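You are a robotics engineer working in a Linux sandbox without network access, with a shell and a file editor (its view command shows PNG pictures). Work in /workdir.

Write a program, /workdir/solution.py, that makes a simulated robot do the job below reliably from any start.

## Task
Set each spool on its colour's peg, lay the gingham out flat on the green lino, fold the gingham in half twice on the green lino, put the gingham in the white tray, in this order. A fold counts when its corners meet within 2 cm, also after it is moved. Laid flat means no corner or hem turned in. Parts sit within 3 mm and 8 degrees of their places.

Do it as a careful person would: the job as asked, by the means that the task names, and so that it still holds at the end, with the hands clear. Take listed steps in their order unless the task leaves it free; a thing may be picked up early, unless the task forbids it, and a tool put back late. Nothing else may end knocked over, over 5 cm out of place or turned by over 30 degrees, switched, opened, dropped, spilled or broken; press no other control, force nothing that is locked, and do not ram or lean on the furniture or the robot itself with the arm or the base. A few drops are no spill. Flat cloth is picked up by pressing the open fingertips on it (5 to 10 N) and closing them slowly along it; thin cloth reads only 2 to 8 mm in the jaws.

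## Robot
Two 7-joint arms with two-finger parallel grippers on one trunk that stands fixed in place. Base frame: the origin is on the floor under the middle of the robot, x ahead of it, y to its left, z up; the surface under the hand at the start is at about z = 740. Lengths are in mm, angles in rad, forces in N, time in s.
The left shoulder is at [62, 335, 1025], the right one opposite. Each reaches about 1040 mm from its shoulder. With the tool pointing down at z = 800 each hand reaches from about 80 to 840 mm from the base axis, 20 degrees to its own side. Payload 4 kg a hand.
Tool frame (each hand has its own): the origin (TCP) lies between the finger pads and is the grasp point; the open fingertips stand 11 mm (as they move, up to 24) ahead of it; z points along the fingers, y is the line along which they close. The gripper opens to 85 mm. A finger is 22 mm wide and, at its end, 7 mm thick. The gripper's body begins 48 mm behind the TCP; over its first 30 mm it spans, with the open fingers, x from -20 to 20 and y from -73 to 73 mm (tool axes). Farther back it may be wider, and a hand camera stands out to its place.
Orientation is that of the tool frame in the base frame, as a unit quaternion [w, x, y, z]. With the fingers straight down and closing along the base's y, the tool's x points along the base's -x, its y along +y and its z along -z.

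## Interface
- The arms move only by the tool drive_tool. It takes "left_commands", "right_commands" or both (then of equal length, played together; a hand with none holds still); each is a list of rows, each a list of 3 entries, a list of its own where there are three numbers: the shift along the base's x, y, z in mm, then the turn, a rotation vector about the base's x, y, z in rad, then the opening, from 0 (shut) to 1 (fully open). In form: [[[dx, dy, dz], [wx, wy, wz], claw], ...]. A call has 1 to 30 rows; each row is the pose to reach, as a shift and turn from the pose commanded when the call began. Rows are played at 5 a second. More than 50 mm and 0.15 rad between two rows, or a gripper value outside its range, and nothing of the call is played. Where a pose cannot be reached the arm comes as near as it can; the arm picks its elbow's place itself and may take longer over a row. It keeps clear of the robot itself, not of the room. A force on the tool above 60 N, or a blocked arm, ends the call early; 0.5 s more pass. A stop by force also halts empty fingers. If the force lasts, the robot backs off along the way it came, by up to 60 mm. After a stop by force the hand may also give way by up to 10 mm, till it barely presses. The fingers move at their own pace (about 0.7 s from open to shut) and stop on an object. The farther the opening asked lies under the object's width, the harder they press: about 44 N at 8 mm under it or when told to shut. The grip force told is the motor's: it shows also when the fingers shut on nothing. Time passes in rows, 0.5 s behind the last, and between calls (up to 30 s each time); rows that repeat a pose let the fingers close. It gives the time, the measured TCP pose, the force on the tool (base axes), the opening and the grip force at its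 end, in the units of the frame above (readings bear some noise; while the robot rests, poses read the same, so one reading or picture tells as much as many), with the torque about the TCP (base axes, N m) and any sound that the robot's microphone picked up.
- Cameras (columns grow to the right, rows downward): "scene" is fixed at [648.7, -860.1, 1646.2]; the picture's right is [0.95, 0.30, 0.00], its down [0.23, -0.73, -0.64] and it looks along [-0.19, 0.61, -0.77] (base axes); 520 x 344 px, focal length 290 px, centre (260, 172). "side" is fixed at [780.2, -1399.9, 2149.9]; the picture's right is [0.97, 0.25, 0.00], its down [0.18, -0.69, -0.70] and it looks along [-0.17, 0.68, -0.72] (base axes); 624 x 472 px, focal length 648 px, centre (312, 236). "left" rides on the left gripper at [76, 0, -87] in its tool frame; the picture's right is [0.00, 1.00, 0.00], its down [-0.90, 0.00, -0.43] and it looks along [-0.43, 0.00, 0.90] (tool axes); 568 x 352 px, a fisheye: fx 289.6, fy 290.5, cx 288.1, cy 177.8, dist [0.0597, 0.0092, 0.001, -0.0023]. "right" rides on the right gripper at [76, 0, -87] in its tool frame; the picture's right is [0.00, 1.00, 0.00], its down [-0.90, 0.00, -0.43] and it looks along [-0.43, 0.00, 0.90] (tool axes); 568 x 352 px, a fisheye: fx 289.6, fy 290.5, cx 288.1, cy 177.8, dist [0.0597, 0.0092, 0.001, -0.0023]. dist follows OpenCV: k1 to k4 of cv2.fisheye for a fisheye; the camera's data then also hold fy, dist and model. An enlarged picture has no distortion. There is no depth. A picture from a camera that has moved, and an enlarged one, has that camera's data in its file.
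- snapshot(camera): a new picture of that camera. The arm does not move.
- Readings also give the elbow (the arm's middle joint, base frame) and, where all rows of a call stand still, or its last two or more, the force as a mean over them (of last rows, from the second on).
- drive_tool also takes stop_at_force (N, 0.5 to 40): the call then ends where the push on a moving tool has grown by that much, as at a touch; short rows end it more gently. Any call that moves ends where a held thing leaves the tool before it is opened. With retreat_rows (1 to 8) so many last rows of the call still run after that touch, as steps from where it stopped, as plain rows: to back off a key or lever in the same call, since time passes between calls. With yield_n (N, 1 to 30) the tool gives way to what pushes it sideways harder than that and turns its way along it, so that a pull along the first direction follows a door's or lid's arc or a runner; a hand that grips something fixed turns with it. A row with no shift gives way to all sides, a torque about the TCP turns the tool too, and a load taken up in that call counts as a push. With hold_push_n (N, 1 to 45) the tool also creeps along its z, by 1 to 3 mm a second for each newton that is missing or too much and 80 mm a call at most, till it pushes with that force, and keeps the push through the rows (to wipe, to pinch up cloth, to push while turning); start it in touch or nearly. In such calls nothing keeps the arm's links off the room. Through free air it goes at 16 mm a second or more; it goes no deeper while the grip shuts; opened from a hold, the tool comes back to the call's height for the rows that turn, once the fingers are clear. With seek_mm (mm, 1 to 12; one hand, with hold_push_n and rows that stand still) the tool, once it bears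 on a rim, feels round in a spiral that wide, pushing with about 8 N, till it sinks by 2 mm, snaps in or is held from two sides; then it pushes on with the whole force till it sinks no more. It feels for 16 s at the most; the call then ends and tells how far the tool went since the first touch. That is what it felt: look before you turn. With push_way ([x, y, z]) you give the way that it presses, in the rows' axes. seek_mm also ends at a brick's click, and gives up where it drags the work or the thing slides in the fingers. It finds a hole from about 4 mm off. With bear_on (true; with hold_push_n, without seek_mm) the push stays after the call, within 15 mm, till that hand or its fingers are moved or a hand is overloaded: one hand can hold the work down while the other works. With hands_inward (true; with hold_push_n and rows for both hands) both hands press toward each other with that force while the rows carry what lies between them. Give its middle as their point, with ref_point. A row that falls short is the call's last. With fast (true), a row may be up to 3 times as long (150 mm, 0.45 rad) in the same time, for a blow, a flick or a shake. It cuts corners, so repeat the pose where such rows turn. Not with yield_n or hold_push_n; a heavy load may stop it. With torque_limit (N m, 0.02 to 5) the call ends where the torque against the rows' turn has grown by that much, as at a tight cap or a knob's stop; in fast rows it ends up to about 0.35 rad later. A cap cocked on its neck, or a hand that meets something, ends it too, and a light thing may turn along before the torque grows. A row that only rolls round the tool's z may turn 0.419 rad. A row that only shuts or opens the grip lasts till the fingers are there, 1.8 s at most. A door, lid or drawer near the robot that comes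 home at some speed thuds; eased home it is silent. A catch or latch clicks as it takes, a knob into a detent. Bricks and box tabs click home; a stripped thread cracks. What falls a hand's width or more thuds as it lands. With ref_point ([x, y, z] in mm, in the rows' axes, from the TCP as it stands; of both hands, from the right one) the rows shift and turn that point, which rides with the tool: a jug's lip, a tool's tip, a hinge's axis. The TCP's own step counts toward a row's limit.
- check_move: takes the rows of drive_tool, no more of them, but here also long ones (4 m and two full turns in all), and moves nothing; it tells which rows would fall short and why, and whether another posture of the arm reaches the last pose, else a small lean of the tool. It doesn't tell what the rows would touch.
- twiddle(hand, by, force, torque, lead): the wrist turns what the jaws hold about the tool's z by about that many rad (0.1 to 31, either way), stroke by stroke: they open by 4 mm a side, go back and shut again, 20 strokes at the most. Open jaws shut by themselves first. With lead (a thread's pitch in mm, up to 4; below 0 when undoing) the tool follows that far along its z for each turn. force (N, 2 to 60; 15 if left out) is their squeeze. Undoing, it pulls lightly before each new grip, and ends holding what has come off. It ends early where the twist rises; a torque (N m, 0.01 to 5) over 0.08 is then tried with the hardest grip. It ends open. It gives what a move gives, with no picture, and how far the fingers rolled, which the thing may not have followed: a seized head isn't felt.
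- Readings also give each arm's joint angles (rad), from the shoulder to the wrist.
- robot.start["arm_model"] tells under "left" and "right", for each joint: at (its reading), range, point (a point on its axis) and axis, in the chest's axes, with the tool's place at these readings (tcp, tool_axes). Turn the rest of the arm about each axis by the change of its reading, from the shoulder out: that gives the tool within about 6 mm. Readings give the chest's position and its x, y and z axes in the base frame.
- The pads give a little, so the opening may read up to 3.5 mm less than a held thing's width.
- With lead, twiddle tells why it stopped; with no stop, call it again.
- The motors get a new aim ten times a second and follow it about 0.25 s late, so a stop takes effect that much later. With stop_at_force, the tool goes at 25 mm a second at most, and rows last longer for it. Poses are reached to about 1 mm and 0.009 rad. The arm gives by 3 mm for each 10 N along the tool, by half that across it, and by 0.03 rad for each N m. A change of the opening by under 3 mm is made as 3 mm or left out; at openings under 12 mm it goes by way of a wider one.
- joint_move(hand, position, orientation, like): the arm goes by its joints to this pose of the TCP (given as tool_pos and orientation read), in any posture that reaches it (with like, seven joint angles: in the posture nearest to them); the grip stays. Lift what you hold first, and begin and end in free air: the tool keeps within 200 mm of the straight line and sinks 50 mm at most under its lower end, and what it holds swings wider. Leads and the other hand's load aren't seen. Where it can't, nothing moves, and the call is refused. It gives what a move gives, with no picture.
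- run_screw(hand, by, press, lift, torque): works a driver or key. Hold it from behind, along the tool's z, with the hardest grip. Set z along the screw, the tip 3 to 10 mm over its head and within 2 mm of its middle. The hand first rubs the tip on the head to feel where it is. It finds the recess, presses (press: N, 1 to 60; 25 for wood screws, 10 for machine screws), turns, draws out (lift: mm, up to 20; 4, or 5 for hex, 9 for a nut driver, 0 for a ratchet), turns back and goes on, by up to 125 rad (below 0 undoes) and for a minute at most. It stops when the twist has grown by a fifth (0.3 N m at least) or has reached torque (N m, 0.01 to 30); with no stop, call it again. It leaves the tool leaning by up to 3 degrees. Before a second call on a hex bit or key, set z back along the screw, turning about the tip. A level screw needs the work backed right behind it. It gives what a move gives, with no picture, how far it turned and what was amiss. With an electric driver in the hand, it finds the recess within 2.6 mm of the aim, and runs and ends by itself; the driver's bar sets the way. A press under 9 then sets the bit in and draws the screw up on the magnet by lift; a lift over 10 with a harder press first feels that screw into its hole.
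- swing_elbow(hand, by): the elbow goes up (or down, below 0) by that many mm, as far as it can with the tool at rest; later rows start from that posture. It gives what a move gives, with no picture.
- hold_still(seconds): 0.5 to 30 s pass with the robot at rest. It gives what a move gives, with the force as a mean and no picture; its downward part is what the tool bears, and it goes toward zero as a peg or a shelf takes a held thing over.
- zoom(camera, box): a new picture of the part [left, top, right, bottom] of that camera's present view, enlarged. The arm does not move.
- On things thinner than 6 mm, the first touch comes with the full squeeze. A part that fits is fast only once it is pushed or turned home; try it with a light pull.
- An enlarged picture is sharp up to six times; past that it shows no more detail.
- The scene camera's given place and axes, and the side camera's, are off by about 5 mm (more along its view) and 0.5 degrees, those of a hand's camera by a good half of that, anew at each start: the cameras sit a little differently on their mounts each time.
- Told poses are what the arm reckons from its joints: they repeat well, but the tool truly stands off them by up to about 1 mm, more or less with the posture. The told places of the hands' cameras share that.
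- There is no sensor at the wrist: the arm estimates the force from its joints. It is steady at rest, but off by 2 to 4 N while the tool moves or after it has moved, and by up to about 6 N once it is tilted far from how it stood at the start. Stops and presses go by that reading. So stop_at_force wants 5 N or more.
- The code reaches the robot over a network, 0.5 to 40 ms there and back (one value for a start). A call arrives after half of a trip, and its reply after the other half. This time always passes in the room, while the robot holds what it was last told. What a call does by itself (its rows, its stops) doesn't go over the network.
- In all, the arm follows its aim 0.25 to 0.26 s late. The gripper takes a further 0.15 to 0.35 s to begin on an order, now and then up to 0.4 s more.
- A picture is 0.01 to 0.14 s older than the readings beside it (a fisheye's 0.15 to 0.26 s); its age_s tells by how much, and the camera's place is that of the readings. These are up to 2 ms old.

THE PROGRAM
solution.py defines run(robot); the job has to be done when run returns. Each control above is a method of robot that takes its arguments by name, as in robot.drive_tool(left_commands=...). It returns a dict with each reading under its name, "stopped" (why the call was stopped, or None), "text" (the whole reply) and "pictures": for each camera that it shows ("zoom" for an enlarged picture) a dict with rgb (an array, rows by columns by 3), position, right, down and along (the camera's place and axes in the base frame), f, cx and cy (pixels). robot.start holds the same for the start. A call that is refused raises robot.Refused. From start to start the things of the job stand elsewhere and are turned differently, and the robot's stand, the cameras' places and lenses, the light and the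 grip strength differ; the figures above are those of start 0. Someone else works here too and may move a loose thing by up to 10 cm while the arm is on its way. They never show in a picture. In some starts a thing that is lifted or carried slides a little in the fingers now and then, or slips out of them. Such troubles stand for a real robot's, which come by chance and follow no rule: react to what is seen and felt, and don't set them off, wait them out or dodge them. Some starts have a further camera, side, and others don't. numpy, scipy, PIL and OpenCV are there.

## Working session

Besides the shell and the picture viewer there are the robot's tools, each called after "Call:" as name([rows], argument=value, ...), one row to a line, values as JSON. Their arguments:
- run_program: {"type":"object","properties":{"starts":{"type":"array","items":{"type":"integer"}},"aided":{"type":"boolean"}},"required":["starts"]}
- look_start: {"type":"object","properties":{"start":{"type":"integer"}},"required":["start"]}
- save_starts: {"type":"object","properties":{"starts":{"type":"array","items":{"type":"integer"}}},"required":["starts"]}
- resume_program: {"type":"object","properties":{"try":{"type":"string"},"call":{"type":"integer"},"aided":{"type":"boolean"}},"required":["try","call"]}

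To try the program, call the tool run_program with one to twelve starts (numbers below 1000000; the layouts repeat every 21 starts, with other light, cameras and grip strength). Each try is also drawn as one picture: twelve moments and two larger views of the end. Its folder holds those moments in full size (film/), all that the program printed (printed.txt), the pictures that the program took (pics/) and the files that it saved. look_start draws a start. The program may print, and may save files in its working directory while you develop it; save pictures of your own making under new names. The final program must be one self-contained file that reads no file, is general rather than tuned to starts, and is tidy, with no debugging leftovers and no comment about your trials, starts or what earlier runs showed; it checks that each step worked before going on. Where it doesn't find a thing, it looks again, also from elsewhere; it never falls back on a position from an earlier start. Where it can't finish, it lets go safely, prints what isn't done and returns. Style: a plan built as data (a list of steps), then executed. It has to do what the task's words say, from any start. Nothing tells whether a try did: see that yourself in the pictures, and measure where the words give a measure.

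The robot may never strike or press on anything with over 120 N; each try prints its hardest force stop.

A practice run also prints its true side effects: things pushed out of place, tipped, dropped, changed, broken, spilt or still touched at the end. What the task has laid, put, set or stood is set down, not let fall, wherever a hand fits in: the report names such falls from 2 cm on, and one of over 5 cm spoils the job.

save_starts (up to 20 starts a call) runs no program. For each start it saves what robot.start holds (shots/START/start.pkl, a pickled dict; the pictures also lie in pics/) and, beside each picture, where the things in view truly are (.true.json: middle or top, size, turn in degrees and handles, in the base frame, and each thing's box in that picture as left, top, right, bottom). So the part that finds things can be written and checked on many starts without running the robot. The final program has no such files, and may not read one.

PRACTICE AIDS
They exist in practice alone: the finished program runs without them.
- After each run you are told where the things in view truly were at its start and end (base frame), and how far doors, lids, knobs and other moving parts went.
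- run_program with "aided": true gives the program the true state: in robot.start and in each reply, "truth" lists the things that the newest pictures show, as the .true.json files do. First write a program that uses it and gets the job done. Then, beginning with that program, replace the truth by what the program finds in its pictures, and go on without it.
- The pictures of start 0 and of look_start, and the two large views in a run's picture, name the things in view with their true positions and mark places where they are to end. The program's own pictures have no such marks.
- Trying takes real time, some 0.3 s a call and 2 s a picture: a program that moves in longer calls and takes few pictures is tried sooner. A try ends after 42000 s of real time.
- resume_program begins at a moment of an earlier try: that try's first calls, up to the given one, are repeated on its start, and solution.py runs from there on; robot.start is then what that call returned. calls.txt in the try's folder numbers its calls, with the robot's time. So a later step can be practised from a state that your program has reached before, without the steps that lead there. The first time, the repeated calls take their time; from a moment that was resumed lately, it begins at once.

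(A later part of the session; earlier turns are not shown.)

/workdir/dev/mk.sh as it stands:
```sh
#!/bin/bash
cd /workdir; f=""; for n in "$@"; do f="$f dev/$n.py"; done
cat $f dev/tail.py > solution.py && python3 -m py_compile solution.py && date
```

```bash
cd /workdir && ls && wc -l dev/*.py | tail -100
```

```text
__pycache__
dev
pics
runs
shots
solution.py
start0
summ.py
summ2.py
view
     7 dev/e26.py
     6 dev/e27.py
    12 dev/e28.py
    25 dev/e29.py
    24 dev/e3.py
    26 dev/e30.py
    11 dev/e31.py
    31 dev/e32.py
    21 dev/e33.py
     8 dev/e34.py
    13 dev/e35.py
    31 dev/e36.py
    18 dev/e37.py
    33 dev/e38.py
    37 dev/e39.py
    25 dev/e4.py
    10 dev/e40.py
     9 dev/e41.py
     9 dev/e42.py
     7 dev/e43.py
    19 dev/e44.py
     6 dev/e45.py
    15 dev/e46.py
    33 dev/e47.py
    32 dev/e48.py
    26 dev/e49.py
    24 dev/e5.py
    17 dev/e50.py
    39 dev/e51.py
    32 dev/e52.py
    43 dev/e53.py
    27 dev/e54.py
    26 dev/e55.py
    34 dev/e56.py
    40 dev/e57.py
    20 dev/e58.py
    12 dev/e59.py
    25 dev/e6.py
    31 dev/e60.py
    29 dev/e61.py
    27 dev/e62.py
    30 dev/e63.py
    18 dev/e64.py
    12 dev/e65.py
    31 dev/e66.py
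    34 dev/e67.py
    29 dev/e68.py
    19 dev/e69.py
    26 dev/e7.py
    35 dev/e70.py
    36 dev/e71.py
    13 dev/e72.py
    45 dev/e73.py
    13 dev/e8.py
    16 dev/e9.py
    17 dev/ears.py
     4 dev/ed.py
    21 dev/fine.py
    17 dev/fk.py
   187 dev/fold.py
    83 dev/fold_v1.py
   171 dev/fold_v2.py
   194 dev/fold_v3.py
   183 dev/fold_v4.py
   188 dev/fold_v5.py
   183 dev/fold_v6.py
    22 dev/full.py
    24 dev/h.py
    12 dev/held.py
    14 dev/lay.py
    31 dev/log.py
    19 dev/mont.py
   185 dev/motion.py
     1 dev/noS.py
     6 dev/pj.py
    44 dev/plan.py
     6 dev/pp.py
    19 dev/rough.py
   307 dev/see.py
   122 dev/seecloth.py
    61 dev/seecloth_v1.py
    15 dev/seq.py
   267 dev/spools.py
    24 dev/sum.py
    18 dev/t1.py
     6 dev/t2.py
    20 dev/t3.py
    17 dev/t4.py
     8 dev/t5.py
     6 dev/t6.py
     9 dev/t7.py
    10 dev/tail.py
     9 dev/towsim.py
    68 dev/tray.py
    15 dev/varpics.py
    20 dev/w.py
    21 dev/x.py
    37 dev/y.py
     9 dev/z.py
  6050 total
```

```bash
cd /workdir && cat dev/e73.py && cat dev/all.sh
```

```text
def fold1(C,F,end_x=600):
    A=C.arms; F.take_middle(FIRST_FOLD)
    left,right=(held_point(A.pose(h))[:2] for h in HANDS); mid,gap=(left+right)/2,norm(left-right)+1; turn=wrap(heading(left-right)-np.pi/2)
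    def stage(xy,z,angle=np.pi/2):
        return {h:reachable(h,within_reach(h,Pose(at(xy+side_of(h)*gap/2*toward(angle),TABLE+z+HELD_AHEAD),angle+FIRST_FOLD.holds[h].roll,width=0))) for h in HANDS}
    way=np.array([1.,0]); end=np.array([end_x,C.place[1]]); drag=290; start=end-drag*way; D=F.depth; F.spine_way=way
    C.move_abreast([stage(mid,z,np.pi/2+turn) for z in (110,D+25)]+[stage(start,D+25)],step=30); A.rest(1.0); state('hang')
    C.move_abreast([stage(start,D),stage(end-.65*drag*way,D-33)]+[stage(end-b*way,z) for b,z in ((60,38),(35,23),(15,20))],step=25)
    A.grip({h:34 for h in HANDS}); C.press(HANDS,3); C.bear({h:[A.pose(h).shifted(at(20*way,0))] for h in HANDS},3)
    A.move({h:[A.pose(h).shifted(at(8*way,z)) for z in (20,60)] for h in HANDS},step=15); state(f'left {miss()}')
def run(robot):
    global GL; GL=()
    B=begin(robot,3000); l,r,p=KNOWN[os.getcwd().split('start')[-1]]; B.offsets={'left':np.array(l),'right':np.array(r)}
    A=B.arms; A.rest(); C=Cloth(B,None,None); F=Folder(C,None); C.place=np.array(p)
    P=dict(flat=0,arch=38,at=95,push=10,tilt=.96,deep=17,open=50,back=74,roll=.8,otilt=.6,drag=280,stop=0); P.update(VAR.get(RUN,{})); print(P)
    def see(x):
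        v=C.view=Map(B.look_with_both([np.array([x,-47+115*side_of(h)]) for h in HANDS],470),TABLE+2,(x,-47),330)
        C.sheet=Sheet(v.outlines(v.gingham(v.xy[...,0]<305))[0]); print(C.sheet.sides)
    if P['flat']: see(510.); fold1(C,F)
    see(510.); state('strip'); O,_,Q,_=C.sheet.edge_middles(np.array([1.,0])); r=unit(O-Q); a=across(r); line=heading(r); print(O,Q); half=C.sheet.extent(a).mean()/2
    def hanger(xy,z,w,roll=0.):
        q=Pose((0,0,0),line+1.5*np.pi-roll,P['tilt']*r,w); n=q.axes[:,1]*-np.sign(q.axes[2,1] if not roll else -1)*(1 if not roll else SG[0])
        if not roll: SG[0]=-np.sign(q.axes[2,1])
        return q.but(p=at(xy,TABLE+z)-tip_ahead(w)*q.axes[:,2]-w/2*q.axes[:,1]*SG[0])
    SG=[1]; low=7*np.sin(P['tilt'])+1.5
    wait=hanger(Q-25*r,low,P['open']); arch=over_table(Q+P['at']*r,line+np.pi,85).shifted(4*UP)
    B.park('right'); B.swing_to('left',wait.shifted(at(-10*r,150))); B.swing_to('right',arch.shifted(at(50*r,150))); print(A.last['left_joint angles'],A.last['right_joint angles'])
    B.move({'left':[wait.shifted(30*UP),wait],'right':[arch.shifted(40*UP),arch]}); print(A.last['left_joint angles'],A.last['left_elbow'])
    C.press(['right'],P['push']); C.bear({'right':[A.pose('right').but(width=w) for w in np.linspace(85,P['arch'],4)[1:]]},P['push']); state('hem arch'); peek(B,box=(154,80,422,348))
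    B.go('left',hanger(Q+P['deep']*r,low,P['open']),step=8); state('hem in'); peek(B,box=(154,80,422,348))
    C.bear({'right':[A.pose('right').but(width=w) for w in np.linspace(P['arch'],P['back'],3)[1:]]},P['push']); C.rise(['right'],45); peek(B,['left'],box=(154,80,422,348))
    B.go('left',*[hanger(Q+P['deep']*r,low+1,w) for w in (34,18,0)],hanger(Q+P['deep']*r,low+1,0)); A.rest(); B.go('left',hanger(Q+P['deep']*r,25,0)); state('pinched'); peek(B,['left'],box=(154,80,422,348))
    C.pinch({'right':over_table(O-16*r,line+np.pi,44).shifted(6*UP)},12)
    q0=Q+P['deep']*r; o0=O-16*r; gap=norm(o0-q0)
    def stage(u,z,t=0.):
        o=tilted(Pose((0,0,0),line+np.pi,width=0),at(t*P['otilt']*r,0)); o=reachable('right',o.but(p=at(o0+u*a,TABLE+z+8)))
        return {'left':hanger(q0+u*a,z-4,0,t*P['roll']+1e-6),'right':o.shifted(at(o0+u*a,TABLE+z)-held_point(o))}
    u0=130; u1=u0-P['drag']
    C.move_abreast([stage(0,60),stage(0,120),stage(0,half+25),stage(u0,half+25,1)],step=30); A.rest(1); state(f'hang {uv(-a)}'); GL=('side',); glance(B,Q+90*r+u0*a,200)
    if P['stop']: return
    C.move_abreast([stage(u0,half,1),stage(u1+.65*P['drag'],half-33,1)]+[stage(u1+b,z,1) for b,z in ((60,42),(30,28),(0,24))],step=25); state(f'laid {miss()} {uv(-a)}'); glance(B,Q+90*r+(u1+90)*a,150)
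    A.move({'left':[A.pose('left').but(width=14)]*2,'right':[A.pose('right').but(width=22)]*2})
    A.move({'left':[A.pose('left').shifted(-s*A.pose('left').axes[:,2]) for s in (35,80)],'right':[A.pose('right').shifted(at(-s*.5*a,s)) for s in (25,70)]},step=12); state(f'FOLD {miss()} {uv(-a)}')
    B.go_home(); c=Q+90*r+(u1+90)*a; top(Map([B.look('right',c,330,box=WIDE)],TABLE+8,c,130,.5))
VAR={184:dict(flat=1)}
#!/bin/bash
/workdir/dev/mk.sh motion see seecloth bench spools tray cloth fold plan log clog x full "$@"
```

```bash
cd /workdir && cat dev/fold.py dev/plan.py
```

```text
# ---------------------------------------------------------------- folding

Hold = collections.namedtuple("Hold", "roll lean depth width")
Fold = collections.namedtuple("Fold", "line holds push tilt")
FIRST_FOLD = Fold(np.pi / 2, {"left": Hold(0.0, 0.0, -1, 44), "right": Hold(np.pi, 0.0, -1, 44)}, PINCH_PUSH, 0.0)
SECOND_FOLD = Fold(np.pi, {"left": Hold(0.0, 0.4, 14, 44), "right": Hold(0.0, 0.0, 20, 36)}, 15.0, 1.15)
FOLD_STROKE, HELD_AHEAD, SLANT, LAST_TILT = 20.0, 12.0, 0.5, 0.7
TOW_WIDTH, TOW_DEPTH, TOW_TILT = 32.0, 4.0, 0.17
TRAILER, STEER = 152.0, 0.62


def edge_pose(hold, hand, xy, line):
    """The pose that leans inward, with the outer corners of the fingertips just over the cloth, well inside its edge."""
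    inward = -side_of(hand) * toward(line)
    pose = Pose(at(xy + hold.depth * inward, TABLE + 9), line + hold.roll, hold.lean * inward, hold.width)
    return pose.shifted(11 * at(np.cos(hold.lean) * inward, np.sin(hold.lean)) - tip_ahead(hold.width) * pose.axes[:, 2])


def held_point(pose):
    return pose.p + HELD_AHEAD * pose.axes[:, 2]


def tilted(pose, vector):
    """The pose, turned about its TCP by this rotation vector."""
    yaw, lean = split_axes(rotation(vector) @ pose.axes)
    return pose.but(yaw=pose.yaw + wrap(yaw - pose.yaw), lean=lean)


def tow_path(hitch, facing, goal, way):
    """The places and headings of a towed cloth's front that bring it to the goal, heading about that way."""
    path = []
    while (goal - hitch) @ way > 1 and len(path) < 60:
        axle = hitch - TRAILER * toward(facing)
        aim = goal + ((axle - goal) @ way + 110) * way
        steer = np.clip(3 * wrap(heading(aim - axle) - facing), -STEER, STEER)
        step = min(15.0, (goal - hitch) @ way + 1)
        hitch, facing = hitch + step * toward(facing + steer), facing + step * np.sin(steer) / TRAILER
        path.append((hitch, facing, (goal - hitch) @ way))
    return path


class Folder:
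    """Folds the cloth by lifting its middle line and laying it down to one side, and tows it into the tray."""

    def __init__(self, cloth, tray):
        self.cloth, self.tray, self.bench, self.arms = cloth, tray, cloth.bench, cloth.arms
        self.spine_way = self.depth = self.breadth = None

    def take_middle(self, fold):
        """Pinches both ends of the stripe's edge that runs through the middle of the cloth."""
        cloth, bench = self.cloth, self.bench
        ends = dict(zip(HANDS, cloth.sheet.edge_middles(toward(fold.line))[::2]))
        span = ends["left"] - ends["right"]
        line, way = fold.line + wrap(heading(span) - fold.line), across(unit(span))
        self.depth, self.breadth = cloth.sheet.extent(way).mean() / 2, cloth.sheet.extent(span).mean()
        wave = 1j * np.sign(stripes(cloth.view, ends["right"], way, unit(span), norm(span) - 4).imag)
        over = {hand: edge_pose(fold.holds[hand], hand, ends[hand], line).shifted(50 * UP).but(width=FULL_OPENING) for hand in HANDS}
        bench.park("left")
        for hand in reversed(HANDS):
            bench.swing_to(hand, reachable(hand, over[hand].shifted(at(45 * side_of(hand) * unit(span), 130))))
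        bench.move({hand: [over[hand]] for hand in HANDS})
        for hand in HANDS:
            inward = -side_of(hand) * unit(span)
            place = ends[hand] + max(fold.holds[hand].depth - 4, 0) * inward
            view = Map([bench.picture(hand, FINGERTIPS)], TABLE + 2, place, 60, 0.5)
            top(view)  # dev
            seen = stripes(view, place, way, inward, 4 + CHECK)
            print("  middle off", round(np.angle(seen / wave) / (2 * np.pi) * CHECK, 1), round(abs(seen), 3))  # dev
            ends[hand] = ends[hand] + np.angle(seen / wave) / (2 * np.pi) * CHECK * way
            ends[hand] = ends[hand] + DY.get(hand, 0) * way  # dev
        cloth.pinch({hand: edge_pose(fold.holds[hand], hand, ends[hand], line) for hand in HANDS}, fold.push)

    def lay_over(self, fold, end, line, drag):
        """Lifts the cloth till both halves hang and lays it down, so that the fold comes to lie at the end, along that line."""
        arms, move = self.arms, self.cloth.move_abreast
        left, right = (held_point(arms.pose(hand))[:2] for hand in HANDS)
        middle, gap, turn = (left + right) / 2, norm(left - right) + 1, wrap(heading(left - right) - line)
        self.spine_way = way = across(toward(line))

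        def stage(xy, height, angle=line, tilt=fold.tilt):
            poses = {}
            for hand, hold in fold.holds.items():
                outward = side_of(hand) * toward(angle)
                place = at(xy + gap / 2 * outward, TABLE + height)
                pose = Pose(place + HELD_AHEAD * UP, angle + hold.roll, -hold.lean * outward, 0)
                pose = reachable(hand, tilted(pose, at(-tilt * toward(angle), 0)))
                poses[hand] = off_shoulder(hand, pose.shifted(place - held_point(pose)))
            return poses

        start = end - drag * way
        move([stage(middle, height, line + turn, 0) for height in (110, self.depth + 25)] +
             [stage(middle + t * (start - middle), self.depth + 25, line + (1 - t) * turn, t * t * fold.tilt)
              for t in (0.25, 0.5, 0.75, 1)], step=30)
        arms.rest(1.0)
        state(f"hang {uv(way)}"); glance(self.bench, start)  # dev
        self.cloth.check_hold(HANDS)
        short = 0 if fold.tilt else FOLD_STROKE - 5
        tilt = min(fold.tilt, LAST_TILT)
        move([stage(start, self.depth), stage(end - 0.65 * drag * way, self.depth - 33)] +
             [stage(end - back * way, height, tilt=tilt) for back, height in ((60, 38), (35, 23), (short, 20))], step=25)
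        state(f"laid {miss()} {uv(way)}")  # dev
        if fold.tilt:
            arms.move({hand: [arms.pose(hand).but(width=20).shifted(6 * at(-np.cos(tilt) * way, np.sin(tilt)))] * 2
                       for hand in HANDS})
        else:
            arms.grip({hand: 34 for hand in HANDS})
            self.cloth.press(HANDS, 3)
            self.cloth.bear({hand: [arms.pose(hand).shifted(at(FOLD_STROKE * way, 0))] for hand in HANDS}, 3)
        arms.move({hand: [arms.pose(hand).shifted(at((8 + 25 * tilt) * way, rise)) for rise in (20, 60)] for hand in HANDS}, step=15)
        state(f"left {miss()}")  # dev
        return end - self.depth / 2 * way

    def check_fold(self, outline):
        """Layers that do not lie on each other make the outline larger than half the cloth."""
        self.cloth.sheet = sheet = Sheet(outline)
        deeper, broader = sheet.extent(self.spine_way) - self.depth, sheet.extent(across(self.spine_way)) - self.breadth
        state(f"FOLD deeper {deeper} broader {broader} flaw {sheet.flaw:.1f} miss {miss()}")  # dev
        if abs(deeper).max() > 14 or abs(broader).max() > 18 or sheet.flaw > 15:
            raise Trouble("the corners do not meet")

    def fold_once(self):
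        """Lifts the cloth by the middles of its side hems and lays it down toward the robot."""
        cloth = self.cloth
        end = np.array([max(340, cloth.near_end + 35), cloth.place[1]])
        self.take_middle(FIRST_FOLD)
        self.check_fold(cloth.inspect(self.lay_over(FIRST_FOLD, end, FIRST_FOLD.line, min(350, cloth.far_end - end[0])))[0])

    def fold_twice(self):
        """Lifts the strip by the middles of its long edges and lays it down slantwise before the tray."""
        cloth, tray, line = self.cloth, self.tray, np.pi / 2 + SLANT
        y = cloth.strip[0] + 150
        x = tray.middle[0] + (y - 130 - tray.middle[1]) * tray.way[0] / tray.way[1] - 15
        end = np.array([np.clip(x, cloth.near_end + 75, cloth.far_end - 320), y])
        self.take_middle(SECOND_FOLD)
        near = self.lay_over(SECOND_FOLD, end, line, min(320, (cloth.far_end - 45 - end[0]) / np.cos(SLANT)))
        self.bench.go_home()
        self.check_fold(self.find_square(near))

    def find_square(self, near):
        """The outline of the folded cloth that lies about there, on the lino or in the tray."""
        tray = self.tray
        self.bench.park("left")
        view = Map([self.bench.look("right", near, 400, box=WIDE)], TABLE + 6, near, 230)
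        in_tray, at_tray = (view.box(tray.middle, tray.way, half, half) for half in (TRAY_INSIDE, TRAY_HALF + 22))
        white = np.percentile(view.saturation[in_tray & view.seen], 25) if (in_tray & view.seen).any() else 0
        cloth = view.gingham((self.bench.table.at(self.cloth.wood, view.xy) > 0.5) & ~in_tray)
        cloth &= ~at_tray | (view.saturation > white + 0.11)
        outlines = view.outlines(view.grown(view.grown(view.grown(view.grown(cloth, -2), 10), -20), 12))
        top(view)  # dev
        if not outlines or area(outlines[0]) < 100 ** 2:
            raise Trouble("the folded gingham is not where it was")
        return view.outlines(view.filled(hull(view.xy[cloth & view.grown(view.filled(outlines[0]), 5)])))[0]

    def tow(self):
        """Takes the folded cloth by the middle of its second fold and draws it over the rim into the tray."""
        hand, arms, tray = "right", self.arms, self.tray
        front, rear = self.cloth.sheet.edge_middles(self.spine_way)[::2]
        facing, hitch = heading(front - rear), front - TOW_DEPTH * unit(front - rear)
        path = tow_path(hitch, facing, tray.middle + (self.depth / 2 - 10) * tray.way, tray.way)
        if not path:
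            raise Trouble("the gingham lies askew on the tray")
        roll = min(np.pi / 2 * np.arange(-5, 6, 2), key=lambda r: max(abs(f + r - mid_yaw(hand, p)) for p, f, _ in path))
        way = toward(facing)
        pose = over_table(hitch + 22 * TOW_TILT * way, facing + roll, TOW_WIDTH).but(lean=-TOW_TILT * way).shifted(8 * UP)
        if self.cloth.gather({hand: pose}, creep=at(-0.42 * TOW_WIDTH * way, 0)):
            peek(self.bench, [hand]); state(f"hitched {miss()}")  # dev
            arms.go(hand, *[Pose(at(p, TABLE + min(np.interp(left, [0, 25, 70], [34, 50, 74]), 54 + 3 * i)), f + roll, width=0)
                            for i, (p, f, left) in enumerate(path)])
        end = arms.pose(hand)
        self.spine_way = toward(end.yaw - roll)
        arms.grip({hand: 34})
        arms.go(hand, *[arms.pose(hand).shifted(at(8 * self.spine_way, rise)) for rise in (25, 70)], step=20)
        return end.p[:2] - self.depth / 2 * self.spine_way

    def put_away(self):
        near = self.cloth.sheet.middle
        for _ in range(5):
            self.tray.find()
            outline = self.find_square(near)
            self.check_fold(outline)
            state(f"TRAY over {self.tray.overhang(outline):.0f}")  # dev
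            if self.tray.overhang(outline) < 0:
                return
            near = self.tow()
        raise Trouble("the gingham is not inside the tray")


# ---------------------------------------------------------------- the plan

Step = collections.namedtuple("Step", "name act let_go steps_back")
MOST_SETBACKS = 8


def make_plan(bench):
    spools, tray = Spools(bench), Tray(bench)
    cloth = Cloth(bench, spools, tray)
    folder = Folder(cloth, tray)
    return [
        Step("look the table over", bench.get_ready, bench.go_home, 0),
        Step("set each spool on its peg", spools.set_all, spools.recover, 0),
        Step("make room on the lino", cloth.make_room, cloth.let_go, 0),
        Step("lay the gingham out flat", cloth.lay_flat, cloth.let_go, 0),
        Step("fold the gingham in half", folder.fold_once, cloth.let_go, 1),
        Step("fold it in half again", folder.fold_twice, cloth.let_go, 2),
        Step("put the gingham in the tray", folder.put_away, cloth.let_go, 3),
        Step("see that the spools are still on their pegs", spools.set_all, spools.recover, 0),
        Step("take the hands clear", bench.go_home, bench.go_home, 0),
    ]


def run(robot):
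    plan, done, setbacks = make_plan(Bench(robot)), 0, 0
    plan = dev_plan(robot, plan)  # dev
    while done < len(plan):
        step = plan[done]
        try:
            print(stamp(), "==", step.name)  # dev
            step.act()
            done += 1
        except Exception as trouble:
            print(_tb.format_exc()[-500:]) if not isinstance(trouble, Trouble) else 0  # dev
            print(f"could not {step.name}: {trouble}")
            with contextlib.suppress(Trouble, robot.Refused):
                step.let_go()
            done, setbacks = done - step.steps_back, setbacks + 1
            if setbacks > MOST_SETBACKS:
                print("not done:", "; ".join(left.name for left in plan[done:]))
                return
    print("the job is done")
```

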